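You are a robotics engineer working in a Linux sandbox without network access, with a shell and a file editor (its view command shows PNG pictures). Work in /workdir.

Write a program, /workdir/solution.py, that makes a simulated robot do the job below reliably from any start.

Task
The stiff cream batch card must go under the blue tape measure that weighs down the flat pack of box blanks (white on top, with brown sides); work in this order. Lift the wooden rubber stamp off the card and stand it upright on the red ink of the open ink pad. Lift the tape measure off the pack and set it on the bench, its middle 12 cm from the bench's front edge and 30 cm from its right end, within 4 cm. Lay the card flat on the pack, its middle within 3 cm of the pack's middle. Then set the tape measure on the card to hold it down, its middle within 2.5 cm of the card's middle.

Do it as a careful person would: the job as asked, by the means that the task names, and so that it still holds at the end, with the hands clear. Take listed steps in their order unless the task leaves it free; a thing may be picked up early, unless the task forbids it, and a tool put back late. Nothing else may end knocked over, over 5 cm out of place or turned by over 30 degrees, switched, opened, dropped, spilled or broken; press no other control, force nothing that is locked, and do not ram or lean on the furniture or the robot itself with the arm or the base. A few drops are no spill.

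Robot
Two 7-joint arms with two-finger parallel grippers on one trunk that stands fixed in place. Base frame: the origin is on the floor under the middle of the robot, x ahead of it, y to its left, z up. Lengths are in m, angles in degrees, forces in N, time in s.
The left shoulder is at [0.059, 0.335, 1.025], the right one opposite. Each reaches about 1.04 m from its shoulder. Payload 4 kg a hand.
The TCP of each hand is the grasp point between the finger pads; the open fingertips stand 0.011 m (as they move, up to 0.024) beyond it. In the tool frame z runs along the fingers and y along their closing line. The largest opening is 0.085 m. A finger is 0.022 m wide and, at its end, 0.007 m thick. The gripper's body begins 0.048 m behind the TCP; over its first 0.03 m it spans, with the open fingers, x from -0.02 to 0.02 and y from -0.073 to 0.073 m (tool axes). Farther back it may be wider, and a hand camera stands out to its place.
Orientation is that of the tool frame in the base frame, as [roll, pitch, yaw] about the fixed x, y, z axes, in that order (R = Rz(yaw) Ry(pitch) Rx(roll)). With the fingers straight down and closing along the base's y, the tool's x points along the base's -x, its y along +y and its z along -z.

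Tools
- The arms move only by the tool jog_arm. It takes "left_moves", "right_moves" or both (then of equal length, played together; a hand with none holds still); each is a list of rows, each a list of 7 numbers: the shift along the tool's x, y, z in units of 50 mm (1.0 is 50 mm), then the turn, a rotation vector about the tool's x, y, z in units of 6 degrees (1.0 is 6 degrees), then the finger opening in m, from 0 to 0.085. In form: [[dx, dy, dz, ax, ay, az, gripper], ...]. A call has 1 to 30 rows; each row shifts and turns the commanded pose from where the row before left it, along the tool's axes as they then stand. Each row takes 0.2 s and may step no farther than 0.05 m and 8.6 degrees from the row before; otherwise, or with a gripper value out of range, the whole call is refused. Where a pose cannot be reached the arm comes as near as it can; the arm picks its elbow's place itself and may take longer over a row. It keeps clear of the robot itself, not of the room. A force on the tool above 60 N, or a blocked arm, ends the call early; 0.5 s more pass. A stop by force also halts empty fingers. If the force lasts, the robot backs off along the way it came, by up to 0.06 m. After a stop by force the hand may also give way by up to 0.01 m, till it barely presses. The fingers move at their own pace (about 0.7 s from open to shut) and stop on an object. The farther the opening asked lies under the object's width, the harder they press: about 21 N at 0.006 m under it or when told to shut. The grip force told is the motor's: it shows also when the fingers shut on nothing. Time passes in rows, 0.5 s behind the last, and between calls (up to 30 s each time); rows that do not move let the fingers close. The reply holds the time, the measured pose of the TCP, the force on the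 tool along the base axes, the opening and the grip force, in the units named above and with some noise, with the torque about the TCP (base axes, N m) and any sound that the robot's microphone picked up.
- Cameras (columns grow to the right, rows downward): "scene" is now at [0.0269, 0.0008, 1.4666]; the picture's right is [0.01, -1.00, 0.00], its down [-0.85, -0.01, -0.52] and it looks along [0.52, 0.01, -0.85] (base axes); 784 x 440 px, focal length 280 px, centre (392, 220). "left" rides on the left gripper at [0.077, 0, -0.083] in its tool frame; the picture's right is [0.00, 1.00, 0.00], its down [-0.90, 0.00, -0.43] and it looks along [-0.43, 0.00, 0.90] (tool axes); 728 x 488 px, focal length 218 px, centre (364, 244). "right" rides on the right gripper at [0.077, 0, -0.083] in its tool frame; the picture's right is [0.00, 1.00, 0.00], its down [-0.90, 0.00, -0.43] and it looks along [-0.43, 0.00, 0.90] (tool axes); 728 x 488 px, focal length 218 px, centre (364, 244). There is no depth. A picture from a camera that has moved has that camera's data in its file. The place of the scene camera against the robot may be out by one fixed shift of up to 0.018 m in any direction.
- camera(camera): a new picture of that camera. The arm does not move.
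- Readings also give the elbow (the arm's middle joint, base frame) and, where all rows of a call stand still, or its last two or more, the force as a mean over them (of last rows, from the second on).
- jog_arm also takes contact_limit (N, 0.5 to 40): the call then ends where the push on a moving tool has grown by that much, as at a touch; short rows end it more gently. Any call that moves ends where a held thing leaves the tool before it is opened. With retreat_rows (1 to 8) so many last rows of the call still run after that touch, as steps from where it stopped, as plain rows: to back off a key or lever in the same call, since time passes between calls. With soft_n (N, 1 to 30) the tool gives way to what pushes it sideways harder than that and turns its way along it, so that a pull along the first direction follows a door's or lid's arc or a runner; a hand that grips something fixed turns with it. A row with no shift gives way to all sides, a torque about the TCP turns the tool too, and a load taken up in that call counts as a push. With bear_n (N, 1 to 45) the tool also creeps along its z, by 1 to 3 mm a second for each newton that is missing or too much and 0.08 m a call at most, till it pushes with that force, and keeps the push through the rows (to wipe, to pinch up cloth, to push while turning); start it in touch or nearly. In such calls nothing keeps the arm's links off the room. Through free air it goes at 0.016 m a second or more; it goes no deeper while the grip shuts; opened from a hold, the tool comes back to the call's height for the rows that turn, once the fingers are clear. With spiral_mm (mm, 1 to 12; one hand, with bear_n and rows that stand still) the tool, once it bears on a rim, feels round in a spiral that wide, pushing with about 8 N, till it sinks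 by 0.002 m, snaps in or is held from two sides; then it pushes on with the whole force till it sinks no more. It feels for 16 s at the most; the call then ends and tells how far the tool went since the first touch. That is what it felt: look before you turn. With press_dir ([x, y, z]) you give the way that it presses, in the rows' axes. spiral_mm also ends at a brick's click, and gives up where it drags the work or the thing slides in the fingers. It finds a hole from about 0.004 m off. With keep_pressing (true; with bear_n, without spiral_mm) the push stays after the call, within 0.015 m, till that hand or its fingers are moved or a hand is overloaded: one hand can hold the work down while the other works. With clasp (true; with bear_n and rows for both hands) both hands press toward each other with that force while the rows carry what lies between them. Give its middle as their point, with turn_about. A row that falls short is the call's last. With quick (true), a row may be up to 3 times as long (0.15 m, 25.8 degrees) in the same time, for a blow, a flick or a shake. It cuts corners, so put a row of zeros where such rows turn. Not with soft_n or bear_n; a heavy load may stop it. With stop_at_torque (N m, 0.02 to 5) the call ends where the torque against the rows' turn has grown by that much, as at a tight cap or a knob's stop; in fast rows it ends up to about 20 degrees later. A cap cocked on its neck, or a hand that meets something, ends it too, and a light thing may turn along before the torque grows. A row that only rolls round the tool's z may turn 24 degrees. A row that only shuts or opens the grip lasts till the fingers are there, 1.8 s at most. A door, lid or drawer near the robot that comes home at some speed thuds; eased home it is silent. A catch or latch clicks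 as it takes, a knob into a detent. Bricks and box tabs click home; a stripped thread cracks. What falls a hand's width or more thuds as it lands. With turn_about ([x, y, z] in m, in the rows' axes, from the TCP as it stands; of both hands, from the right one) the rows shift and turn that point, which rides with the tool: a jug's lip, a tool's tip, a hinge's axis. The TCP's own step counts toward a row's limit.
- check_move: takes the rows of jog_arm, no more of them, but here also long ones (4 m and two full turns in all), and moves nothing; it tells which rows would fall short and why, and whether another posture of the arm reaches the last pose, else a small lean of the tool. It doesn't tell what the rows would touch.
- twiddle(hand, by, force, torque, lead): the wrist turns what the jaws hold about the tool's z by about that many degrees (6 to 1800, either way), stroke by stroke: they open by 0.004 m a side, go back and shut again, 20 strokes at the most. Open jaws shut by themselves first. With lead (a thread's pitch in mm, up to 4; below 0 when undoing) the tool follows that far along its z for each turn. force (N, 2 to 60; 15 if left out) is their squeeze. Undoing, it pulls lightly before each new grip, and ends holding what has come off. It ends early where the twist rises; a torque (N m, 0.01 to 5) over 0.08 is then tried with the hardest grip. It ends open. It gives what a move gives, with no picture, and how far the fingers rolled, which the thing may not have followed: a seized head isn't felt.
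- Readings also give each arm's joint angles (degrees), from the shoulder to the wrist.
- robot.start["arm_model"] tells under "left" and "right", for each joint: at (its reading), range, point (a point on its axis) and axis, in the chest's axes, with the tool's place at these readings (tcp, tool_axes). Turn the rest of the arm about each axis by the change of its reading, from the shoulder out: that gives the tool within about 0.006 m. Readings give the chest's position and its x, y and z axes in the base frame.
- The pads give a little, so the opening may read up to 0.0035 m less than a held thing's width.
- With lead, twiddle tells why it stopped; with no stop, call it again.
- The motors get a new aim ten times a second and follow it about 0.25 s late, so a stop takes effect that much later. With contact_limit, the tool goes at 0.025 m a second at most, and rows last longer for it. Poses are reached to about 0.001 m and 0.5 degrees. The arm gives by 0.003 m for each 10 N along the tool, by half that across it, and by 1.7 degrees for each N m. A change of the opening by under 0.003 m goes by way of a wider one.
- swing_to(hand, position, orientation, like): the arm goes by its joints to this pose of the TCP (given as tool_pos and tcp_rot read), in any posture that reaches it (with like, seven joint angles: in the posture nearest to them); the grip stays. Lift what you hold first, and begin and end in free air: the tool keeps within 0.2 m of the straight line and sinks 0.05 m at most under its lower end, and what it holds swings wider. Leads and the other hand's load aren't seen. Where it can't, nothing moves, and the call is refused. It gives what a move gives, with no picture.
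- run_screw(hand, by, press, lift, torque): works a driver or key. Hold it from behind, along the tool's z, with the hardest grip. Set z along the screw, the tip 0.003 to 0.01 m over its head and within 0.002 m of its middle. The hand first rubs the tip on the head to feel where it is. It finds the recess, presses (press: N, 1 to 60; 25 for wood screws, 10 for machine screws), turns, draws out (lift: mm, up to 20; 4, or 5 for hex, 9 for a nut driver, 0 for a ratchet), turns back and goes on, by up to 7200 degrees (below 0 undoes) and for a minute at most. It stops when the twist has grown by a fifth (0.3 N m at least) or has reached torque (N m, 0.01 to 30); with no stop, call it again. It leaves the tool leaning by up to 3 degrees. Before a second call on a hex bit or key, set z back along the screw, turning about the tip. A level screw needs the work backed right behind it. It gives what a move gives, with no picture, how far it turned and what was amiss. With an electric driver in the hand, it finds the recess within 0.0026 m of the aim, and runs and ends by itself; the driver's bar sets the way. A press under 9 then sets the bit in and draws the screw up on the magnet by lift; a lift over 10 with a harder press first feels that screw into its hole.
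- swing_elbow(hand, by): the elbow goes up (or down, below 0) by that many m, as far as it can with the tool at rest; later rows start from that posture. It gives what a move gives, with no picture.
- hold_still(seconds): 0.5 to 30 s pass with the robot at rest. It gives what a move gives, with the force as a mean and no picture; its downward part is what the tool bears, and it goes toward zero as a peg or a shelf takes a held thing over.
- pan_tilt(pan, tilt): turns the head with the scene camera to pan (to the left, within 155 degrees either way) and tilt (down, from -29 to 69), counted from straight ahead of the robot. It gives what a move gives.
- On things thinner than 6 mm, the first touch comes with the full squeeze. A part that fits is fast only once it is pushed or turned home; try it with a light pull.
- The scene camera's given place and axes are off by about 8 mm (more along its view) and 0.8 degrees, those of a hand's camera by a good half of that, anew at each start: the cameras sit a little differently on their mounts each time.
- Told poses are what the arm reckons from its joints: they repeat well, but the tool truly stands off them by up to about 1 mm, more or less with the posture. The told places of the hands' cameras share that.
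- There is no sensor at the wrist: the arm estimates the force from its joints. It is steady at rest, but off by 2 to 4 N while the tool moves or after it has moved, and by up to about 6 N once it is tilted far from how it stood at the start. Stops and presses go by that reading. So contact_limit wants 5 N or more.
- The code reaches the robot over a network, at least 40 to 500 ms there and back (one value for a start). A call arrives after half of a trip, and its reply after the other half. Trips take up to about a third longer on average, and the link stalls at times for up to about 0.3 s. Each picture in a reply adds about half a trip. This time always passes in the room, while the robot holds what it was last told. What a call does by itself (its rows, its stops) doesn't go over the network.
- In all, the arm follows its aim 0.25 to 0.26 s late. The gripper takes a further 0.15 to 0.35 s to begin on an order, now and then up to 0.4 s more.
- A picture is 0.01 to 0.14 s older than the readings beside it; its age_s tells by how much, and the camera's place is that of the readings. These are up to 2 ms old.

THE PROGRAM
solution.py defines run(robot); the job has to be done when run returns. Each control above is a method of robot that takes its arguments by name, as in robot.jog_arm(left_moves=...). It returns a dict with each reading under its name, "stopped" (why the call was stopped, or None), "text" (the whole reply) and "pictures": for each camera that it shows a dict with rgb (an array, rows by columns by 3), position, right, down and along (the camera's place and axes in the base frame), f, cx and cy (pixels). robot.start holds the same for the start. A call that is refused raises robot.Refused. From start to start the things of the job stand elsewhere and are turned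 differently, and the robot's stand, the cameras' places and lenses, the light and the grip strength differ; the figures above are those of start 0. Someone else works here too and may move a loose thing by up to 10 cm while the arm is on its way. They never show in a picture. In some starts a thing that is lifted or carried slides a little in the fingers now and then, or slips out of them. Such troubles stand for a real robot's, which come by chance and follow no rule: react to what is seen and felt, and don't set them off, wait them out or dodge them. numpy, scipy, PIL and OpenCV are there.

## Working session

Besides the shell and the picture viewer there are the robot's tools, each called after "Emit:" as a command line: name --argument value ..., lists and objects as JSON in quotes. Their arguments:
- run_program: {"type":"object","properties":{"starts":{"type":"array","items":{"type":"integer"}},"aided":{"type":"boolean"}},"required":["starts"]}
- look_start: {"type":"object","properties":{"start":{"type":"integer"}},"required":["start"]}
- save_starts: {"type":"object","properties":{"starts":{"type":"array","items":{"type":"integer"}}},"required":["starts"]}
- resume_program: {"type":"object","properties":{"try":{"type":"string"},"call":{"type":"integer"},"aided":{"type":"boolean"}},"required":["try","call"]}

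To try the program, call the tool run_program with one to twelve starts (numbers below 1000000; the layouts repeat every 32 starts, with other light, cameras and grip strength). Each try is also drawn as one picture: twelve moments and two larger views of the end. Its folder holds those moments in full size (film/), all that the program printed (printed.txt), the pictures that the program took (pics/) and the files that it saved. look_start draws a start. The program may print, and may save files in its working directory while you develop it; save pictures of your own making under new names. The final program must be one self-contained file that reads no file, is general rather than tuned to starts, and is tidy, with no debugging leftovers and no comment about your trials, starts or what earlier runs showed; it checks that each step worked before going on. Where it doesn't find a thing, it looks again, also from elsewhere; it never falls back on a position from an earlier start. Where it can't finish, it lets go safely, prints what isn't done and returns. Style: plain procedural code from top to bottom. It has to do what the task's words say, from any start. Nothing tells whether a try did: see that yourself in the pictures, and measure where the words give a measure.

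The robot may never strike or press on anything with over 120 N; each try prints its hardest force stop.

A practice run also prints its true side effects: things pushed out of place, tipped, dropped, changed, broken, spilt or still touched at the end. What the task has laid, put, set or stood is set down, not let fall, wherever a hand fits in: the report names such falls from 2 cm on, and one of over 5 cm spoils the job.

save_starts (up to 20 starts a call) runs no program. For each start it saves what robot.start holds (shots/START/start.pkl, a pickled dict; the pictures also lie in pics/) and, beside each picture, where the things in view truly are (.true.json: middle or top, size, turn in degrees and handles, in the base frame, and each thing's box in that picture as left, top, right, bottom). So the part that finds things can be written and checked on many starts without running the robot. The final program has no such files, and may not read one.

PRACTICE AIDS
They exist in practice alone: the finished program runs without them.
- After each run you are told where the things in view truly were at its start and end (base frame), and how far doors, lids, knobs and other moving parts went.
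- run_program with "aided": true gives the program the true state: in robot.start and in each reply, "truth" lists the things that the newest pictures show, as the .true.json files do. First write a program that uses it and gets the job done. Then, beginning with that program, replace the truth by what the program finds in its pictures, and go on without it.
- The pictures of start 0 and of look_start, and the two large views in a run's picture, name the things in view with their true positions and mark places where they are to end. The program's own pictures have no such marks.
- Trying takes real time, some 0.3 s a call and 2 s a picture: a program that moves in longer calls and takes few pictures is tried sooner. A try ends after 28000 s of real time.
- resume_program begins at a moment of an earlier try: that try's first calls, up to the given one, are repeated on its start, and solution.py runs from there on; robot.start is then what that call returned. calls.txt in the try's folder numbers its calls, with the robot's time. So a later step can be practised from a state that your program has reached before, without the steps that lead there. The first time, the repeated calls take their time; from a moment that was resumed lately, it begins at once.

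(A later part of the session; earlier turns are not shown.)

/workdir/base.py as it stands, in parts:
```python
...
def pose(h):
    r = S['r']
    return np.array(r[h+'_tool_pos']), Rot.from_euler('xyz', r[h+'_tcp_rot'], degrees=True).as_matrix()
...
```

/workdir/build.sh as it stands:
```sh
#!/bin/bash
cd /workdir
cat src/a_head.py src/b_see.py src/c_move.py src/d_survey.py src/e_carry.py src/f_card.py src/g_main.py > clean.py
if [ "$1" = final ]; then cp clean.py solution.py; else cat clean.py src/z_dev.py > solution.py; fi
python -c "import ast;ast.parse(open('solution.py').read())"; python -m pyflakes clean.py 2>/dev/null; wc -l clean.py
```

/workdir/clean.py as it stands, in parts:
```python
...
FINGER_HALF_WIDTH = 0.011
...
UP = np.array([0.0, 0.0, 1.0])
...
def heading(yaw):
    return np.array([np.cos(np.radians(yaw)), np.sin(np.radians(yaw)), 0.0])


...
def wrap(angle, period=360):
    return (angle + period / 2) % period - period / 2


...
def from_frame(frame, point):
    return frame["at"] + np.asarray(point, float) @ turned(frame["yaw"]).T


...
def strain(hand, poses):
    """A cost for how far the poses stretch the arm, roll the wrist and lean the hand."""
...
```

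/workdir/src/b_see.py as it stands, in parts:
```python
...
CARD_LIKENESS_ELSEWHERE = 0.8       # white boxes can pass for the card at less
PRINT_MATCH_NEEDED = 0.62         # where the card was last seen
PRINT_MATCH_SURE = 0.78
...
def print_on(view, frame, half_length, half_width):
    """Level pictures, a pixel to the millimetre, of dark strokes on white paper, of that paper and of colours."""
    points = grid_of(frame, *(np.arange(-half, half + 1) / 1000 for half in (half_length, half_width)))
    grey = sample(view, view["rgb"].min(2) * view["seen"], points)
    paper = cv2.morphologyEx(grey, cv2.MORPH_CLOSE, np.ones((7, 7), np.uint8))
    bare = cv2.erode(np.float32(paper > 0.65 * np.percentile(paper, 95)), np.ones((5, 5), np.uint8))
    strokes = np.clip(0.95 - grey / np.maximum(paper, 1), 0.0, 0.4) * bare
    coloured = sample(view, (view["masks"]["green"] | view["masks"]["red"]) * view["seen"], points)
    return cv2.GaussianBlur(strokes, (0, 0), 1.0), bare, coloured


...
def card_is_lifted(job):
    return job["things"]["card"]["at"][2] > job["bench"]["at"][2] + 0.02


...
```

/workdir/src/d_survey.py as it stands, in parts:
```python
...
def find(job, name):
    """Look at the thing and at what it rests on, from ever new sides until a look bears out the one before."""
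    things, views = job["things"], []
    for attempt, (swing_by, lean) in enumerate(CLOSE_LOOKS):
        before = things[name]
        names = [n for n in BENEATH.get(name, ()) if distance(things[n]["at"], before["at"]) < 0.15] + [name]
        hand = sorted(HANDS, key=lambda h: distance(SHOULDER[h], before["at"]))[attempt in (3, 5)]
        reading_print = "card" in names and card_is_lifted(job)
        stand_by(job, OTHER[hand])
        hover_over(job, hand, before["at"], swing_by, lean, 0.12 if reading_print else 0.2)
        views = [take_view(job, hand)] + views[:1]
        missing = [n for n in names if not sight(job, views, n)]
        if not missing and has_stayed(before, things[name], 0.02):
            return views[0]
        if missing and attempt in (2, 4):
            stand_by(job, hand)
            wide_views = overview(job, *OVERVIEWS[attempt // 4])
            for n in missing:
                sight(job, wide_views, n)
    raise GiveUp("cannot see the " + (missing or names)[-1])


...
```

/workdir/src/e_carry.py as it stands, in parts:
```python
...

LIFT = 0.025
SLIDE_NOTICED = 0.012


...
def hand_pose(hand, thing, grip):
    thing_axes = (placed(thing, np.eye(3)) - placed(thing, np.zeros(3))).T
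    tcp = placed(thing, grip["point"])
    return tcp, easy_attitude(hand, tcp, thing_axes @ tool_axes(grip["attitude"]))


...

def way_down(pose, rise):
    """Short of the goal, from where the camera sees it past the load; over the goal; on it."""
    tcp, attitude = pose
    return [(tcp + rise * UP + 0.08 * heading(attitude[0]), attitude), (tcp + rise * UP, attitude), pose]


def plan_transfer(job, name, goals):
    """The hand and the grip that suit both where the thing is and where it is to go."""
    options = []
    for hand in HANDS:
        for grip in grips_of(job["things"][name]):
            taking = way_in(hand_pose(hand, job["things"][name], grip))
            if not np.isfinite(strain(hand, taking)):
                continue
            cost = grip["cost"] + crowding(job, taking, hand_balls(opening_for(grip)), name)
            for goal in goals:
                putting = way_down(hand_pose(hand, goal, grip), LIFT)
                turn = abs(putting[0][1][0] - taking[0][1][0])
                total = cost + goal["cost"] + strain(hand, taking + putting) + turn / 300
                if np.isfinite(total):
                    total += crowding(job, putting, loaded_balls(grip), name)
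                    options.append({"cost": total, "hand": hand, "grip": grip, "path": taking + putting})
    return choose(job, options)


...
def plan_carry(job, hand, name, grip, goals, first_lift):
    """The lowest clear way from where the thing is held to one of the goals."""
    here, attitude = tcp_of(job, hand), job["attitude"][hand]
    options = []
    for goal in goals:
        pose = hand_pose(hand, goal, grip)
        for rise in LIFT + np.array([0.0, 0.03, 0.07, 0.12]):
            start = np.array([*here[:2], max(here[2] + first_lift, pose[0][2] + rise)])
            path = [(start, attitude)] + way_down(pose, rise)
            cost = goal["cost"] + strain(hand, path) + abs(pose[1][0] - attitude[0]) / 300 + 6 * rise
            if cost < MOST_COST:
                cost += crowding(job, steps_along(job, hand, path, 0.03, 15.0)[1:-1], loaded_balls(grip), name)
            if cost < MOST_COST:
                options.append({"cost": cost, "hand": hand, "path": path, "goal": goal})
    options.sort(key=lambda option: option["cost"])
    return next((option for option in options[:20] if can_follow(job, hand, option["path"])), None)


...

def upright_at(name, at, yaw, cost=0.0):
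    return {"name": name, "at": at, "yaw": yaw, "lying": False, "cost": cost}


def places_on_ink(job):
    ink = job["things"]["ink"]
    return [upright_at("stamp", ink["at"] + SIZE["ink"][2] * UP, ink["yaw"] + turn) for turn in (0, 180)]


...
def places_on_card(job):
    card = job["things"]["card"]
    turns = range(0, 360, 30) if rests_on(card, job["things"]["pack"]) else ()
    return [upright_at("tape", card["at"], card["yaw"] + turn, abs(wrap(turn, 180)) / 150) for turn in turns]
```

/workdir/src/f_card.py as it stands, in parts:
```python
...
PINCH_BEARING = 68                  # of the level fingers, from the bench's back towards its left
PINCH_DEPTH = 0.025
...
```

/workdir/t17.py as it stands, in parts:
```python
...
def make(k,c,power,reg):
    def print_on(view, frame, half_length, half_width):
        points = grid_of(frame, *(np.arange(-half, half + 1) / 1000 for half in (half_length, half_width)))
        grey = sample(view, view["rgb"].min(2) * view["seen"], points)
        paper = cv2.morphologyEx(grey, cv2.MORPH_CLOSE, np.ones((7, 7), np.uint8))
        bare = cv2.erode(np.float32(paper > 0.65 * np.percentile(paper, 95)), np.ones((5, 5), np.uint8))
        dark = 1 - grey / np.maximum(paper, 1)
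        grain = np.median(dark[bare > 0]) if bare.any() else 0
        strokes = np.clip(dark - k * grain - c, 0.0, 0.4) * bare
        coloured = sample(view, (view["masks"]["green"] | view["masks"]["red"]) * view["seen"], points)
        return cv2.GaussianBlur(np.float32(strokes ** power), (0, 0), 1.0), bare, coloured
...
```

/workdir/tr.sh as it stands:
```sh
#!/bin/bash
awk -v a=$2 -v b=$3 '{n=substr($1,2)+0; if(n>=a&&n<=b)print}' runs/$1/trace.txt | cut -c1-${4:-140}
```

```bash
cd /workdir && cat src/f_card.py src/g_main.py src/z_dev.py
```

```text
# ---------------------------------------------------------------- moving the card

CARD_INSET = 0.014                  # how far inside the bench's edge the card's middle is pushed
PINCH_BEARING = 68                  # of the level fingers, from the bench's back towards its left
PINCH_DEPTH = 0.025
LAYING_TILT = 15


def outline_of(card):
    corners = placed(card, PARTS["card"][0][:4])
    return np.vstack([np.linspace(a, b, 60) for a, b in zip(corners, np.roll(corners, 1, axis=0))])


def plan_push(job, stroke, opening, leans):
    """A hand and its path for taking the two fingertips' front corners through (point, bearing) pairs.

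    A positive lean has the fingers pointing against the push, so that they cannot ride up on the card.
    """
    options = []
    first_point, first_bearing = stroke[0]
    for hand in HANDS:
        for lean in leans:
            for way in ((first_bearing, -lean, 0), (first_bearing + 180, lean, 0)):
                path = []
                for point, bearing in stroke:
                    attitude = easy_attitude(hand, first_point, tool_axes(way)) + [bearing - first_bearing, 0, 0]
                    across, _, along = tool_axes(attitude).T
                    front = across * np.sign(across @ heading(bearing))
                    path.append((point - tip_length(opening) * along - FINGER_HALF_WIDTH * front, attitude))
                path = [(path[0][0] + 0.07 * UP, path[0][1])] + path
                cost = strain(hand, path) + crowding(job, path, hand_balls(opening)) + abs(lean) / 40
                options.append({"cost": cost, "hand": hand, "path": path[:2] + path[-1:], "stroke": path[1:]})
    return choose(job, options)


def reach_card(job, plan, opening):
    """Bring the fingertips just over the start of the push. Returns whether the card is still where it was."""
    hand = plan["hand"]
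    job["opening"][hand] = opening
    if not travel(job, hand, *plan["path"][0]) or have_moved(job, "card"):
        return False
    move(job, hand, plan["stroke"][0][0] + 0.014 * UP, step=0.005, contact_limit=9)
    return not have_moved(job, "card")


def push_card_to_edge(job):
    """Push the card by its far edge until it sticks out over the bench's front, squaring it on the way."""
    bench, card = job["bench"], job["things"]["card"]
    skew = wrap(card["yaw"] - bench["yaw"] - 90, 180)
    bearing, middle, swung = bench["yaw"] + 180 + skew, card["at"], 0.0
    behind = SIZE["card"][1] / 2
    stroke = [(middle - (behind + 0.012) * heading(bearing), bearing), (middle - behind * heading(bearing), bearing)]
    while abs(swung) < 30 and (room := in_frame(bench, middle)[0] - CARD_INSET - 0.0005 * abs(swung)) > 0.0005:
        turn = np.clip(skew - swung, -3, 3)
        bearing, swung = bearing - turn, swung + turn
        middle = middle + min(room, 0.004) * heading(bearing)
        stroke.append((middle - behind * heading(bearing), bearing))
    plan = plan_push(job, stroke, 0.07, (8, 16, 24, 32))
    if plan and reach_card(job, plan, 0.07):
        hand, (start, attitude) = plan["hand"], plan["stroke"][0]
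        touch_down(job, hand, start[2] - 0.01)
        height = tcp_of(job, hand)[2]
        if abs(height - start[2]) < 0.006:
            path = [(np.array([*tcp[:2], height]), angles) for tcp, angles in plan["stroke"][1:]]
            pressing = {"bear_n": 8, "press_dir": (-UP @ tool_axes(attitude)).tolist()}
            play(job, hand, steps_along(job, hand, path, 0.006, 4.0), **pressing)
            move(job, hand, *path[-1], step=0.003, **pressing)         # makes up for the arm's give
            job["things"]["card"] = dict(card, at=middle, yaw=card["yaw"] - swung)
            move(job, hand, tcp_of(job, hand) - 0.012 * heading(bearing) + 0.004 * UP)
        move(job, hand, tcp_of(job, hand) + 0.06 * UP)
    find_card(job)


def push_card_onto_pack(job):
    """Push the edge that sticks out most until it is flush with the pack's side."""
    pack, card = job["things"]["pack"], job["things"]["card"]
    sides = [(pack["yaw"] + 90 * k, SIZE["pack"][k % 2] / 2) for k in range(4)]
    overhang, bearing, half = max((((outline_of(card) - pack["at"]) @ heading(yaw)).max() - half, yaw, half)
                                  for yaw, half in sides)
    outwards = heading(bearing)
    side = card["at"] + (half - (card["at"] - pack["at"]) @ outwards) * outwards - 0.008 * UP
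    stroke = [(side + gap * outwards, bearing + 180) for gap in (overhang + 0.012, 0.003)]
    plan = plan_push(job, stroke, 0.04, (-24, -12, 0, 12, 24))
    if plan and reach_card(job, plan, 0.04):
        hand = plan["hand"]
        if not move(job, hand, *plan["stroke"][0], step=0.005, contact_limit=9):
            move(job, hand, *plan["stroke"][1], step=0.004, contact_limit=9)
            move(job, hand, tcp_of(job, hand) + 0.008 * outwards)
        move(job, hand, tcp_of(job, hand) + 0.07 * UP)
    find_card(job)


def pinch_pose(job):
    """The level right hand with its fingers on the card's overhanging corner, just clear of the bench."""
    outline = in_frame(job["bench"], outline_of(job["things"]["card"]))
    right_end = outline[outline[:, 0] < -0.01, 1].min()
    corner = from_frame(job["bench"], [-0.005, right_end + PINCH_DEPTH - 2 * FINGER_HALF_WIDTH * heading(PINCH_BEARING)[0], 0.002])
    attitude = np.array([job["bench"]["yaw"] + PINCH_BEARING - 90, 0.0, 90.0])
    return backed_off(corner - FINGER_HALF_WIDTH * heading(attitude[0]), attitude, tip_length(0.0)), attitude


def laying_pose(job, card):
    """The hand's pose with the held card's far end on the pack and the fingers beside the pack's end."""
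    pack = job["things"]["pack"]
    turn = turned(wrap(pack["yaw"] - card["yaw"], 180))
    axes, offset = turn @ tool_axes(job["attitude"]["right"]), turn @ (tcp_of(job, "right") - card["at"])
    along = heading(pack["yaw"]) * np.sign(heading(pack["yaw"]) @ axes[:, 2])
    tips = (offset + tip_length(0.0) * axes[:, 2]) @ along + FINGER_HALF_WIDTH * abs(axes[:, 0] @ along)
    middle = pack["at"] - (SIZE["pack"][0] / 2 + 0.013 + tips) * along + (SIZE["pack"][2] + 0.002) * UP
    far_end = middle + SIZE["card"][0] / 2 * along
    tilt = Rotation.from_rotvec(LAYING_TILT * np.cross(UP, along), degrees=True).as_matrix()
    return far_end + tilt @ (middle + offset - far_end), attitude_of(tilt @ axes, job["attitude"]["right"][0]), along


def pinch_card(job):
    """Take the card by its corner while the left hand watches. Returns whether the fingers shut on it."""
    tcp, attitude = pinch_pose(job)
    job["opening"]["right"] = 0.04
    if move(job, "right", backed_off(tcp, attitude, 0.05), attitude, step=0.02) or have_moved(job, "card"):
        return False
    move(job, "right", tcp, attitude, step=0.005, contact_limit=9)
    if not is_at(job, "right", tcp, attitude) or have_moved(job, "card"):
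        move(job, "right", backed_off(tcp, attitude, 0.05))
        return False
    set_fingers(job, "right", 0.0)
    return True


def lay_card(job):
    """Carry the pinched card to the pack and let it down there by opening the fingers."""
    card, pinched_at = job["things"]["card"], tcp_of(job, "right")
    height = top_of(job["things"]["pack"]) + 0.05
    halfway = np.array([*(pinched_at + laying_pose(job, card)[0])[:2] / 2, height])
    path = [(np.array([*pinched_at[:2], height]), job["attitude"]["right"]), (halfway, job["attitude"]["right"])]
    lost = play(job, "right", steps_along(job, "right", path, 0.012, 4.0))
    card = dict(card, at=card["at"] + tcp_of(job, "right") - pinched_at + 0.002 * UP)
    job["things"]["card"] = card
    if lost:
        return
    view = take_view(job, "left")
    sight(job, [view], "pack")
    held = fit([view], fit([view], card))
    if held["likeness"] > LIKENESS_NEEDED:
        card = held
    tcp, attitude, along = laying_pose(job, card)
    path = [(np.array([*tcp[:2], height]), attitude), (tcp, attitude)]
    lost = play(job, "right", steps_along(job, "right", path, 0.01, 3.0))
    job["things"]["card"] = dict(card, at=tcp_of(job, "right") + SIZE["card"][0] / 2 * along)
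    if not lost:
        still = [[0.0] * 6 + [opening] for opening in np.linspace(0.006, 0.08, 12).tolist() + [0.08] * 3]
        job["readings"], job["opening"]["right"] = job["robot"].jog_arm(right_moves=still), 0.08
        move(job, "right", tcp - 0.05 * along, step=0.01)


def lift_card_onto_pack(job):
    """One try at pinching the overhanging card and laying it on the pack."""
    tcp, attitude = pinch_pose(job)
    entry = backed_off(tcp, attitude, 0.05) + 0.1 * UP
    for hand in HANDS:
        stand_by(job, hand)
    if swing(job, "right", entry, attitude, PINCH_POSTURE):
        hover_over(job, "left", (job["things"]["card"]["at"] + job["things"]["pack"]["at"]) / 2, 45, 30, 0.28)
        if pinch_card(job):
            lay_card(job)
        here = tcp_of(job, "right")
        job["opening"]["right"] = 0.08
        path = [(np.array([*here[:2], entry[2] + 0.01]), job["attitude"]["right"]), (entry, attitude)]
        play(job, "right", steps_along(job, "right", path, 0.025, 5.0))
    stand_by(job, "right")
    find_card(job)


def find_card(job):
    """Find the card and, while it lies bare on the bench, note its print."""
    view = find(job, "card")
    card = job["things"]["card"]
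    if not rests_on(card, job["things"]["pack"]):
        job["print"] = print_on(view, card, *(round(500 * side) - 5 for side in SIZE["card"][:2]))[0]


# ---------------------------------------------------------------- the job

MOST_TRIES = 7


def stamp_is_on_ink(job):
    stamp, ink = job["things"]["stamp"], job["things"]["ink"]
    return rests_on(stamp, ink) and all(is_over(ink, corner, -0.002) for corner in parts_of(stamp)[0])


def tape_is_aside(job):
    tape = job["things"]["tape"]
    return (distance(tape["at"], from_frame(job["bench"], [*TAPE_SPOT, 0.0])) < 0.03
            and tape["at"][2] < job["bench"]["at"][2] + 0.005 and not tape["lying"])


def tape_is_on_card(job):
    tape, card = job["things"]["tape"], job["things"]["card"]
    return rests_on(tape, card) and distance(tape["at"], card["at"]) < 0.017


def card_is_on_pack(job):
    card, pack = job["things"]["card"], job["things"]["pack"]
    return rests_on(card, pack) and distance(card["at"], pack["at"]) < (0.028 if tape_is_on_card(job) else 0.025)


def stand_stamp_on_ink(job):
    transfer(job, "stamp", places_on_ink, ("ink",))


def set_tape_aside(job):
    transfer(job, "tape", places_aside, ())


def set_tape_on_card(job):
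    transfer(job, "tape", places_on_card, ("pack", "card"))


def next_step(job):
    """What to do next, going by where the things were last seen; None when the job is done."""
    card = job["things"]["card"]
    if not stamp_is_on_ink(job):
        return stand_stamp_on_ink
    if card_is_on_pack(job):
        return None if tape_is_on_card(job) else set_tape_on_card
    if not tape_is_aside(job):
        return set_tape_aside
    if job["print"] is None:
        return find_card
    if rests_on(card, job["things"]["pack"]):
        return push_card_onto_pack
    if in_frame(job["bench"], card["at"])[0] > CARD_INSET + 0.004:
        return push_card_to_edge
    return lift_card_onto_pack


def work(job):
    """Take step after step; each ends with a look, so that one that went wrong comes up again."""
    tries = {}
    while step := next_step(job):
        tries[step] = tries.get(step, 0) + 1
        if tries[step] > MOST_TRIES:
            raise GiveUp("could not " + step.__name__.replace("_", " "))
        for hand in HANDS:
            if is_contorted(job, hand):
                stand_by(job, hand)
        step(job)
        if next_step(job) is None:
            find(job, "stamp")


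def report(job):
    checks = {"the stamp on the ink": stamp_is_on_ink, "the card on the pack": card_is_on_pack,
              "the tape measure on the card": tape_is_on_card}
    undone = [words for words, check in checks.items() if len(job["things"]) < len(SIZE) or not check(job)]
    print("Not done: " + "; ".join(undone) + "." if undone else "Done.")


def run(robot):
    job = {
        "robot": robot,
        "readings": robot.start,
        "attitude": {hand: attitude_of(tool_pose(robot.start, hand)[1], 140 * SIDE[hand]) for hand in HANDS},
        "opening": {hand: 0.085 for hand in HANDS},
        "mount": {hand: np.zeros(6) for hand in HANDS},
        "bench": {"at": USUAL_BENCH_HEIGHT * UP, "yaw": 0.0},
        "things": {},
        "clutter": cKDTree([np.zeros(3)]),
        "print": None,
        "tried": [],
    }
    try:
        survey(job)
        work(job)
    except (GiveUp, robot.Refused) as reason:
        print("Stopped:", reason)
    for hand in HANDS:
        if job["opening"][hand] == 0.0:
            touch_down(job, hand, job["bench"]["at"][2] + 0.02)
            let_go(job, hand)
        stand_by(job, hand)
    report(job)


# ================================================================ DEV ONLY
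import pickle, time, functools
_N = {'card': 'batch card', 'pack': 'pack of box blanks', 'ink': 'pad', 'stamp': 'rubber stamp', 'tape': 'tape measure'}
_D = {'truth': {}, 'log': [], 'lines': [], 'n': 0, 'job': None}
def _c(t): return t.get('centre', t.get('top'))
def _say(*a):
    t = _D['job']['readings']['time_s'] if _D['job'] else 0
    _D['lines'].append(f"[{_D['n']} {t:.0f}s] " + ' '.join(str(x) for x in a))
class _Robot:
    def __init__(self, robot):
        self._r = robot; self.start = robot.start; self.Refused = robot.Refused
        for t in robot.start.get('truth') or []: _D['truth'][t['name']] = t
    def __getattr__(self, name):
        def call(**kw):
            try:
                r = getattr(self._r, name)(**kw)
            except self.Refused as e:
                _say('REFUSED', name, e); raise
            _D['n'] += 1
            if name == 'camera':
                for t in r.get('truth') or []:
                    o = _D['truth'].get(t['name']); _D['truth'][t['name']] = t
                    if o and t['name'] in _N.values() and np.linalg.norm(np.subtract(_c(o), _c(t))) > 0.002 and not (_D['job'] and 0.0 in _D['job']['opening'].values() and t['name'] in ('tape measure', 'rubber stamp')):
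                        _say('   truth', t['name'][:6], np.round(_c(t), 3), 'yaw', t.get('yaw'), 'd', np.round(np.subtract(_c(t), _c(o)) * 1000).astype(int), 'tilt', t.get('tilt'))
            elif name == 'check_move':
                if 'every row is in reach' not in r['text']: _say('   check', r['text'][:150].replace('\n', ' '))
            elif r.get('stopped') and 'as much as was asked' not in r['stopped']: _say('STOPPED', r['stopped'][:200])
            if name in ('jog_arm', 'swing_to') and ('sound' in r['text'].lower() or 'thud' in r['text'].lower() or 'short' in r['text'].lower()):
                _say('   text', [l[:160] for l in r['text'].split('\n') if 'sound' in l.lower() or 'thud' in l.lower() or 'short' in l.lower()])
            return r
        return call
def _err(t):
    tr = _D['truth'].get(_N[t['name']])
    if not tr: return ''
    return f"err {np.round((t['at'] - tr.get('centre', tr.get('top')))[:2] * 1000).astype(int)} {wrap(t['yaw'] - tr['yaw'] + (90 if t['name'] == 'pack' else 0), 180):.0f}"
def _wrap(name, post=None, pre=None):
    f = globals()[name]
    @functools.wraps(f)
    def g(*a, **k):
        if a and isinstance(a[0], dict) and 'robot' in a[0]: _D['job'] = a[0]
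        if pre: pre(*a, **k)
        r = f(*a, **k)
        if post: post(r, *a, **k)
        return r
    globals()[name] = g
def _view(v, job, hand):
    v['n'] = _D['n']
    _D['log'].append(dict(n=_D['n'], hand=hand, picture=dict(rgb=cv2.imencode('.png', v['rgb'])[1], f=v['f'], cx=v['centre'][0] + .5, cy=v['centre'][1] + .5, position=v['told'][0], right=v['told'][1][0], down=v['told'][1][1], along=v['told'][1][2]),
        readings={k: x for k, x in job['readings'].items() if k not in ('pictures', 'arm_model')}, truth=dict(_D['truth']),
        job=pickle.loads(pickle.dumps({k: job[k] for k in ('mount', 'bench', 'things', 'print')}))))
_wrap('take_view', _view)
_wrap('sight', lambda t, job, views, name: _say('   sight', name, views[0]['hand'] if len(views) == 1 else len(views), *([np.round(t['at'], 3), f"{t['yaw']:.0f}{' LYING' if t['lying'] else ''} L={t['likeness']:.2f}", _err(t)] if t else ['NONE'])))
_wrap('adjust_cameras', lambda r, job, s: _say('calib', len(s), round(r, 2), 'z', round(job['bench']['at'][2], 4)))
_wrap('map_clutter', lambda r, job, v: (_say('bench', np.round(job['bench']['at'], 4), round(job['bench']['yaw'], 2)), _D.__setitem__('clutter', job['clutter'].data)))
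_wrap('choose', lambda o, job, opts: _say('   choose', *([o['hand'], round(o['cost'], 2), np.round(o['path'][1][1]), np.round(o['path'][-1][1])] if o else ['NONE', len(opts)])))
_wrap('plan_carry', lambda o, job, *a: _say('   carry', *([round(o['cost'], 2), 'rise', round(o['path'][2][0][2] - o['path'][3][0][2], 3), np.round(o['path'][-1][1])] if o else ['NONE'])))
_wrap('slide_of', lambda r, *a: r > 0.012 and _say('   SLIDE', round(r, 3)))
_wrap('pick_up', lambda r, job, hand, *a: _say('   pick_up', r, job['readings'][hand + '_gripper_width']))
_wrap('touch_down', lambda r, job, hand, low: _say('   touch', np.round(tcp_of(job, hand), 4), job['readings'][hand + '_force'], job['readings'][hand + '_gripper_width']))
_wrap('pinch_card', lambda r, job: _say('   pinch', r, job['readings']['right_gripper_width'], job['readings']['right_force']))
_wrap('laying_pose', lambda r, job, card: _say('   lay', np.round(r[0], 3), np.round(r[1]), 'card', np.round(card['at'], 3), round(card['yaw']), round(card['likeness'], 2), _err(card)))
_wrap('travel', lambda r, job, hand, tcp, att: r or _say('TRAVEL SHORT', hand, np.round(tcp, 3), np.round(att), 'at', np.round(tcp_of(job, hand), 3), np.round(job['attitude'][hand]), np.round(job['readings'][hand + '_joint angles'])))
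_wrap('swing', lambda r, job, hand, *a: _say('   swing', hand, r, np.round(job['readings'][hand + '_joint angles'])))
for _s in ('stand_stamp_on_ink', 'set_tape_aside', 'set_tape_on_card', 'push_card_onto_pack', 'push_card_to_edge', 'lift_card_onto_pack'):
    _wrap(_s, pre=lambda job, s=_s: (_say('STEP', s), _D.setdefault('steps', []).append(s)))
_run = run
def run(robot):
    t0 = time.process_time()
    try:
        _run(_Robot(robot))
    finally:
        _say('END cpu', round(time.process_time() - t0))
        open('trace.txt', 'w').write('\n'.join(_D['lines']) + '\n')
        pickle.dump((_D['log'], _D.get('clutter')), open('log.pkl', 'wb'))
        print(len(_D.get('steps', [])), 'steps', _D['lines'][-1])
```

```bash
cd /workdir && cp -r src src_bak_018 && python - <<'EOF'
import re
def sub(path, old, new):
    s = open(path).read()
    assert s.count(old) == 1, (path, old, s.count(old))
    open(path, 'w').write(s.replace(old, new))

sub('src/b_see.py', """    strokes = np.clip(0.95 - grey / np.maximum(paper, 1), 0.0, 0.4) * bare
""", """    dark = 1 - grey / np.maximum(paper, 1)
    grain = np.median(dark[bare > 0]) if bare.any() else 0.0
    strokes = np.float32(np.clip(dark - 3 * grain - 0.01, 0.0, 0.4) ** 0.6 * bare)
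""")
sub('src/b_see.py', "PRINT_MATCH_NEEDED = 0.62         # where the card was last seen", "PRINT_MATCH_NEEDED = 0.62           # where the card was last seen")

sub('src/d_survey.py', """    things, views = job["things"], []
""", """    things, views, missing = job["things"], [], [name]
""")
sub('src/d_survey.py', """        reading_print = "card" in names and card_is_lifted(job)
""", """        reading_print = "card" in names and card_is_lifted(job) and (name == "card" or name not in missing)
""")
sub('src/d_survey.py', "0.12 if reading_print else 0.2)", "0.1 if reading_print else 0.2)")

sub('src/e_carry.py', '''def way_down(pose, rise):
    """Short of the goal, from where the camera sees it past the load; over the goal; on it."""
    tcp, attitude = pose
    return [(tcp + rise * UP + 0.08 * heading(attitude[0]), attitude), (tcp + rise * UP, attitude), pose]
''', '''def way_down(hand, goal, grip, rise):
    """Short of the goal, from where the camera sees it past the load; over the goal; on it."""
    tcp, attitude = hand_pose(hand, goal, grip)
    over = tcp + rise * UP
    return [(over + goal["standoff"] * heading(attitude[0]), attitude), (over, attitude), (tcp, attitude)]
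''')
sub('src/e_carry.py', "putting = way_down(hand_pose(hand, goal, grip), LIFT)", "putting = way_down(hand, goal, grip, LIFT)")
sub('src/e_carry.py', """        pose = hand_pose(hand, goal, grip)
        for rise in LIFT + np.array([0.0, 0.03, 0.07, 0.12]):
            start = np.array([*here[:2], max(here[2] + first_lift, pose[0][2] + rise)])
            path = [(start, attitude)] + way_down(pose, rise)
            cost = goal["cost"] + strain(hand, path) + abs(pose[1][0] - attitude[0]) / 300 + 6 * rise
""", """        for rise in LIFT + np.array([0.0, 0.03, 0.07, 0.12]):
            putting = way_down(hand, goal, grip, rise)
            start = np.array([*here[:2], max(here[2] + first_lift, putting[0][0][2])])
            path = [(start, attitude)] + putting
            cost = goal["cost"] + strain(hand, path) + abs(putting[0][1][0] - attitude[0]) / 300 + 6 * rise
""")
sub('src/e_carry.py', '''def upright_at(name, at, yaw, cost=0.0):
    return {"name": name, "at": at, "yaw": yaw, "lying": False, "cost": cost}
''', '''def upright_at(name, at, yaw, cost, standoff=0.0):
    return {"name": name, "at": at, "yaw": yaw, "lying": False, "cost": cost, "standoff": standoff}
''')
sub('src/e_carry.py', '''ink["yaw"] + turn) for turn in (0, 180)]''', '''ink["yaw"] + turn, 0.0, STANDOFF) for turn in (0, 180)]''')
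sub('src/e_carry.py', '''    return [upright_at("tape", card["at"], card["yaw"] + turn, abs(wrap(turn, 180)) / 150) for turn in turns]''',
 '''    return [upright_at("tape", card["at"], card["yaw"] + turn, abs(wrap(turn, 180)) / 150, STANDOFF) for turn in turns]''')
sub('src/e_carry.py', """LIFT = 0.025
""", """LIFT = 0.025
STANDOFF = 0.08                     # where the hand waits to look at a goal that may have been moved
""")
EOF
./build.sh; awk 'length > 120 {print FILENAME": "FNR": "length}' src/[a-g]*.py; cat ev.sh
```

```text
1365 clean.py
src/f_card.py: 97: 131
#!/bin/bash
# compact list of notable events
for d in "$@"; do echo "== $d"; grep -E 'STEP|STOPPED|REFUSED|SHORT|False|NONE [0-9]|carry NONE|LYING|SLIDE|text|check|calib' $d/trace.txt | sed -E 's/^\[([0-9]+) [0-9]+s\] +/\1 /; s/STEP //' | cut -c1-140 | paste -sd'|' ; done
```

```bash
cd /workdir && python - <<'EOF'
def sub(path, old, new):
    s = open(path).read()
    assert s.count(old) == 1, (path, old, s.count(old))
    open(path, 'w').write(s.replace(old, new))
sub('src/f_card.py', """    corner = from_frame(job["bench"], [-0.005, right_end + PINCH_DEPTH - 2 * FINGER_HALF_WIDTH * heading(PINCH_BEARING)[0], 0.002])
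""", """    slant = 2 * FINGER_HALF_WIDTH * heading(PINCH_BEARING)[0]
    corner = from_frame(job["bench"], [-0.005, right_end + PINCH_DEPTH - slant, 0.002])
""")
EOF
./build.sh
```

```text
1366 clean.py
```

Emit:
run_program --starts '[63,64,47,65,66,67]' --aided true

```text
start 63: the program ran to its end; ended at 334 s after 219 calls; force stops 0; side effects: none; picture: runs/019_start63/film.png
truly, at the start (base frame, m): rubber stamp middle [0.64, -0.03, 0.82], turned -90.0 degrees; pad top [0.822, -0.17, 0.794], turned 21.0 degrees; tape measure middle [0.7, 0.21, 0.853], turned -90.0 degrees; batch card middle [0.64, -0.03, 0.78], turned -90.0 degrees; pack of box blanks middle [0.7, 0.25, 0.8], turned 0.0 degrees
truly, at the end (base frame, m): rubber stamp middle [0.822, -0.168, 0.833], turned -157.0 degrees; pad top [0.822, -0.17, 0.794], turned 21.0 degrees; tape measure middle [0.696, 0.228, 0.854], turned -58.0 degrees; checking bench top top [0.69, 0.3, 0.78], turned -90.0 degrees; batch card middle [0.696, 0.231, 0.82], turned -89.0 degrees; pack of box blanks middle [0.7, 0.25, 0.8], turned 0.0 degrees
truly, parts that move: sample box flap turns from 0 (shut) to 150 (open) degrees: -0 at the start, -0 to -0 on the way, -0 at the end; empty bulb box flap turns from 0 (shut) to 150 (open) degrees: 125 at the start, 125 to 125 on the way, 125 at the end; empty bulb box flap turns from 0 (shut) to 150 (open) degrees: 125 at the start, 125 to 125 on the way, 125 at the end; empty bulb box flap turns from 0 (shut) to 150 (open) degrees: 125 at the start, 125 to 125 on the way, 125 at the end; print button slides from 0 (shut) to 4 (open) mm: -0 at the start, -0 to -0 on the way, -0 at the end; voltage dial turns from 0 (shut) to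 120 (open) degrees: 60 at the start, 60 to 60 on the way, 60 at the end
Done.
7 steps [219 334s] END cpu 35

start 64: the program ran to its end; ended at 358 s after 202 calls; force stops 0; side effects: none; picture: runs/019_start64/film.png
truly, at the start (base frame, m): rubber stamp middle [0.64, -0.03, 0.82], turned -90.0 degrees; pad top [0.755, -0.159, 0.794], turned 7.0 degrees; tape measure middle [0.7, 0.21, 0.853], turned -90.0 degrees; checking bench top top [0.69, 0.3, 0.78], turned -90.0 degrees; batch card middle [0.64, -0.03, 0.78], turned -90.0 degrees; pack of box blanks middle [0.7, 0.25, 0.8], turned 0.0 degrees; ink pad middle [0.751, -0.123, 0.788], turned 7.0 degrees
truly, at the end (base frame, m): rubber stamp middle [0.753, -0.159, 0.833], turned -176.0 degrees; pad top [0.756, -0.16, 0.794], turned 6.0 degrees; tape measure middle [0.672, -0.247, 0.813], turned -30.0 degrees; batch card middle [0.64, -0.03, 0.78], turned -90.0 degrees; pack of box blanks middle [0.7, 0.25, 0.8], turned 0.0 degrees
truly, parts that move: sample box flap turns from 0 (shut) to 150 (open) degrees: -0 at the start, -0 to -0 on the way, -0 at the end; empty bulb box flap turns from 0 (shut) to 150 (open) degrees: 125 at the start, 125 to 125 on the way, 125 at the end; empty bulb box flap turns from 0 (shut) to 150 (open) degrees: 125 at the start, 125 to 125 on the way, 125 at the end; empty bulb box flap turns from 0 (shut) to 150 (open) degrees: 125 at the start, 125 to 125 on the way, 125 at the end; voltage dial turns from 0 (shut) to 120 (open) degrees: 60 at the start, 60 to 60 on the way, 60 at the end; print button slides from 0 (shut) to 4 (open) mm: -0 at the start, -0 to -0 on the way, -0 at the end
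Stopped: could not push card to edge
Not done: the card on the pack; the tape measure on the card.
9 steps [202 358s] END cpu 12

start 47: the program ran to its end; ended at 378 s after 218 calls; force stops 0; side effects: none; picture: runs/019_start47/film.png
truly, at the start (base frame, m): rubber stamp middle [0.59, -0.03, 0.82], turned -90.0 degrees; pad top [0.679, -0.353, 0.794], turned -172.0 degrees; tape measure middle [0.65, 0.21, 0.853], turned -90.0 degrees; checking bench top top [0.64, 0.3, 0.78], turned -90.0 degrees; batch card middle [0.59, -0.03, 0.78], turned -90.0 degrees; pack of box blanks middle [0.65, 0.25, 0.8], turned 0.0 degrees; sample box flap middle [0.817, 0.13, 0.876], turned to -0.0 degrees (shut 0.0, open 150.0); ink pad middle [0.684, -0.389, 0.788], turned -172.0 degrees; empty bulb box middle [0.82, 0.21, 0.828], turned -90.0 degrees; empty bulb box flap middle [0.863, 0.21, 0.901], turned to 125.0 degrees (shut 0.0, open 150.0); sample box middle [0.82, 0.13, 0.828], turned -90.0 degrees; empty bulb box middle [0.82, 0.29, 0.828], turned -90.0 degrees; empty bulb box flap middle [0.863, 0.29, 0.901], turned to 125.0 degrees (shut 0.0, open 150.0)
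truly, at the end (base frame, m): rubber stamp middle [0.684, -0.354, 0.833], turned -172.0 degrees; pad top [0.679, -0.353, 0.794], turned -172.0 degrees; tape measure middle [0.653, 0.232, 0.854], turned -60.0 degrees; checking bench top top [0.64, 0.3, 0.78], turned -90.0 degrees; batch card middle [0.652, 0.234, 0.82], turned -90.0 degrees; pack of box blanks middle [0.65, 0.25, 0.8], turned 0.0 degrees; ink pad middle [0.684, -0.389, 0.788], turned -172.0 degrees; light bulb middle [0.819, 0.477, 0.83], turned -70.0 degrees; light bulb middle [0.819, 0.539, 0.83], turned -90.0 degrees
truly, parts that move: sample box flap turns from 0 (shut) to 150 (open) degrees: -0 at the start, -0 to -0 on the way, -0 at the end; empty bulb box flap turns from 0 (shut) to 150 (open) degrees: 125 at the start, 125 to 125 on the way, 125 at the end; empty bulb box flap turns from 0 (shut) to 150 (open) degrees: 125 at the start, 125 to 125 on the way, 125 at the end; empty bulb box flap turns from 0 (shut) to 150 (open) degrees: 125 at the start, 125 to 125 on the way, 125 at the end; voltage dial turns from 0 (shut) to 120 (open) degrees: 60 at the start, 60 to 60 on the way, 60 at the end; print button slides from 0 (shut) to 4 (open) mm: -0 at the start, -0 to -0 on the way, -0 at the end
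Done.
6 steps [218 378s] END cpu 38

start 65: the program ran to its end; ended at 379 s after 223 calls; force stops 0; side effects: none; picture: runs/019_start65/film.png
truly, at the start (base frame, m): rubber stamp middle [0.54, -0.03, 0.82], turned -90.0 degrees; pad top [0.706, -0.119, 0.794], turned -85.0 degrees; tape measure middle [0.6, 0.21, 0.853], turned -90.0 degrees; checking bench top top [0.59, 0.3, 0.78], turned -90.0 degrees; batch card middle [0.54, -0.03, 0.78], turned -90.0 degrees; pack of box blanks middle [0.6, 0.25, 0.8], turned 0.0 degrees; ink pad middle [0.742, -0.116, 0.788], turned -85.0 degrees; sample box flap middle [0.767, 0.13, 0.876], turned to -0.0 degrees (shut 0.0, open 150.0); sponge middle [0.78, -0.38, 0.796]; empty bulb box flap middle [0.813, 0.21, 0.901], turned to 125.0 degrees (shut 0.0, open 150.0); sample box middle [0.77, 0.13, 0.828], turned -90.0 degrees; empty bulb box middle [0.77, 0.21, 0.828], turned -90.0 degrees; empty bulb box flap middle [0.813, 0.29, 0.901], turned to 125.0 degrees (shut 0.0, open 150.0); empty bulb box middle [0.77, 0.29, 0.828], turned -90.0 degrees
truly, at the end (base frame, m): rubber stamp middle [0.707, -0.12, 0.833], turned -86.0 degrees; pad top [0.706, -0.119, 0.794], turned -85.0 degrees; tape measure middle [0.59, 0.236, 0.854], turned -119.0 degrees; checking bench top top [0.59, 0.3, 0.78], turned -90.0 degrees; batch card middle [0.588, 0.235, 0.82], turned -89.0 degrees; pack of box blanks middle [0.6, 0.25, 0.8], turned 0.0 degrees; light bulb middle [0.769, 0.477, 0.83], turned -70.0 degrees; light bulb middle [0.769, 0.539, 0.83], turned -90.0 degrees; empty bulb box flap middle [0.813, 0.29, 0.901], turned to 125.0 degrees (shut 0.0, open 150.0); empty bulb box middle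 [0.77, 0.29, 0.828], turned -90.0 degrees; sponge middle [0.78, -0.38, 0.796]; light bulb middle [0.769, 0.601, 0.83], turned -110.0 degrees; empty bulb box flap middle [0.813, 0.21, 0.901], turned to 125.0 degrees (shut 0.0, open 150.0)
truly, parts that move: sample box flap turns from 0 (shut) to 150 (open) degrees: -0 at the start, -0 to -0 on the way, -0 at the end; empty bulb box flap turns from 0 (shut) to 150 (open) degrees: 125 at the start, 125 to 125 on the way, 125 at the end; empty bulb box flap turns from 0 (shut) to 150 (open) degrees: 125 at the start, 125 to 125 on the way, 125 at the end; empty bulb box flap turns from 0 (shut) to 150 (open) degrees: 125 at the start, 125 to 125 on the way, 125 at the end; print button slides from 0 (shut) to 4 (open) mm: -0 at the start, -0 to -0 on the way, -0 at the end; spray bottle trigger turns from 0 (shut) to 20 (open) degrees: -0 at the start, -0 to -0 on the way, -0 at the end
Done.
6 steps [223 379s] END cpu 43

start 66: the program ran to its end; ended at 325 s after 213 calls; force stops 0; side effects: none; picture: runs/019_start66/film.png
truly, at the start (base frame, m): rubber stamp middle [0.59, 0.02, 0.82], turned -90.0 degrees; pad top [0.856, -0.149, 0.794], turned -71.0 degrees; tape measure middle [0.65, 0.26, 0.853], turned -90.0 degrees; checking bench top top [0.64, 0.35, 0.78], turned -90.0 degrees; batch card middle [0.59, 0.02, 0.78], turned -90.0 degrees; pack of box blanks middle [0.65, 0.3, 0.8], turned 0.0 degrees; sponge middle [0.83, -0.33, 0.796]
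truly, at the end (base frame, m): rubber stamp middle [0.855, -0.149, 0.833], turned -68.0 degrees; pad top [0.856, -0.149, 0.794], turned -71.0 degrees; tape measure middle [0.651, 0.279, 0.854], turned -62.0 degrees; checking bench top top [0.64, 0.35, 0.78], turned -90.0 degrees; batch card middle [0.653, 0.282, 0.82], turned -91.0 degrees; pack of box blanks middle [0.65, 0.3, 0.8], turned 0.0 degrees; light bulb middle [0.819, 0.527, 0.83], turned -70.0 degrees; empty bulb box flap middle [0.863, 0.34, 0.901], turned to 125.0 degrees (shut 0.0, open 150.0); empty bulb box middle [0.82, 0.34, 0.828], turned -90.0 degrees
truly, parts that move: sample box flap turns from 0 (shut) to 150 (open) degrees: -0 at the start, -0 to -0 on the way, -0 at the end; empty bulb box flap turns from 0 (shut) to 150 (open) degrees: 125 at the start, 125 to 125 on the way, 125 at the end; empty bulb box flap turns from 0 (shut) to 150 (open) degrees: 125 at the start, 125 to 125 on the way, 125 at the end; empty bulb box flap turns from 0 (shut) to 150 (open) degrees: 125 at the start, 125 to 125 on the way, 125 at the end; print button slides from 0 (shut) to 4 (open) mm: -0 at the start, -0 to -0 on the way, -0 at the end; voltage dial turns from 0 (shut) to 120 (open) degrees: 60 at the start, 60 to 60 on the way, 60 at the end; tester's switch turns from 0 (shut) to 90 (open) degrees: 0 at the start, 0 to 0 on the way, 0 at the end
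Done.
6 steps [213 325s] END cpu 34

start 67: the program ran to its end; ended at 343 s after 212 calls; force stops 0; side effects: none; picture: runs/019_start67/film.png
truly, at the start (base frame, m): rubber stamp middle [0.59, -0.03, 0.82], turned -90.0 degrees; pad top [0.808, -0.138, 0.794], turned 156.0 degrees; tape measure middle [0.65, 0.21, 0.853], turned -90.0 degrees; checking bench top top [0.64, 0.3, 0.78], turned -90.0 degrees; batch card middle [0.59, -0.03, 0.78], turned -90.0 degrees; pack of box blanks middle [0.65, 0.25, 0.8], turned 0.0 degrees; ink pad middle [0.794, -0.171, 0.788], turned 156.0 degrees
truly, at the end (base frame, m): rubber stamp middle [0.81, -0.14, 0.833], turned 157.0 degrees; pad top [0.809, -0.138, 0.794], turned 156.0 degrees; tape measure middle [0.653, 0.234, 0.854], turned -60.0 degrees; checking bench top top [0.64, 0.3, 0.78], turned -90.0 degrees; batch card middle [0.651, 0.233, 0.82], turned -90.0 degrees; pack of box blanks middle [0.65, 0.25, 0.8], turned 0.0 degrees; light bulb middle [0.819, 0.477, 0.83], turned -70.0 degrees; light bulb middle [0.819, 0.539, 0.83], turned -90.0 degrees; empty bulb box flap middle [0.863, 0.29, 0.901], turned to 125.0 degrees (shut 0.0, open 150.0)
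truly, parts that move: sample box flap turns from 0 (shut) to 150 (open) degrees: -0 at the start, -0 to -0 on the way, -0 at the end; empty bulb box flap turns from 0 (shut) to 150 (open) degrees: 125 at the start, 125 to 125 on the way, 125 at the end; empty bulb box flap turns from 0 (shut) to 150 (open) degrees: 125 at the start, 125 to 125 on the way, 125 at the end; empty bulb box flap turns from 0 (shut) to 150 (open) degrees: 125 at the start, 125 to 125 on the way, 125 at the end; print button slides from 0 (shut) to 4 (open) mm: -0 at the start, -0 to -0 on the way, -0 at the end; spray bottle trigger turns from 0 (shut) to 20 (open) degrees: -0 at the start, -0 to -0 on the way, -0 at the end; voltage dial turns from 0 (shut) to 120 (open) degrees: 60 at the start, 60 to 60 on the way, 60 at the end
Done.
6 steps [212 343s] END cpu 35
```

```bash
cd /workdir && ./ev.sh runs/019* && ./tr.sh runs/019_start64 95 140
```

```text
== runs/019_start47
18 calib 18 1.0 z 0.7794|18 stand_stamp_on_ink|58 set_tape_aside|106 push_card_to_edge|121 lift_card_onto_pack|145 push_card_onto_pack|160 set_tape_on_card
== runs/019_start63
19 calib 21 0.95 z 0.781|19 stand_stamp_on_ink|55 set_tape_aside|101 push_card_to_edge|110 push_card_to_edge|125 lift_card_onto_pack|147 push_card_onto_pack|162 set_tape_on_card
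== runs/019_start64
18 calib 21 1.0 z 0.7804|18 stand_stamp_on_ink|56 set_tape_aside|105 push_card_to_edge|117 push_card_to_edge|132 push_card_to_edge|144 push_card_to_edge|159 push_card_to_edge|171 push_card_to_edge|186 push_card_to_edge
== runs/019_start65
27 calib 20 1.0 z 0.7819|27 stand_stamp_on_ink|59 set_tape_aside|103 push_card_to_edge|118 lift_card_onto_pack|140 push_card_onto_pack|155 set_tape_on_card
== runs/019_start66
19 calib 19 0.89 z 0.7793|19 stand_stamp_on_ink|57 set_tape_aside|105 push_card_to_edge|120 lift_card_onto_pack|142 push_card_onto_pack|157 set_tape_on_card
== runs/019_start67
18 calib 20 1.0 z 0.7796|18 stand_stamp_on_ink|58 set_tape_aside|103 push_card_to_edge|118 lift_card_onto_pack|140 push_card_onto_pack|155 set_tape_on_cardawk: fatal: cannot open file `runs/runs/019_start64/trace.txt' for reading: No such file or directory
```

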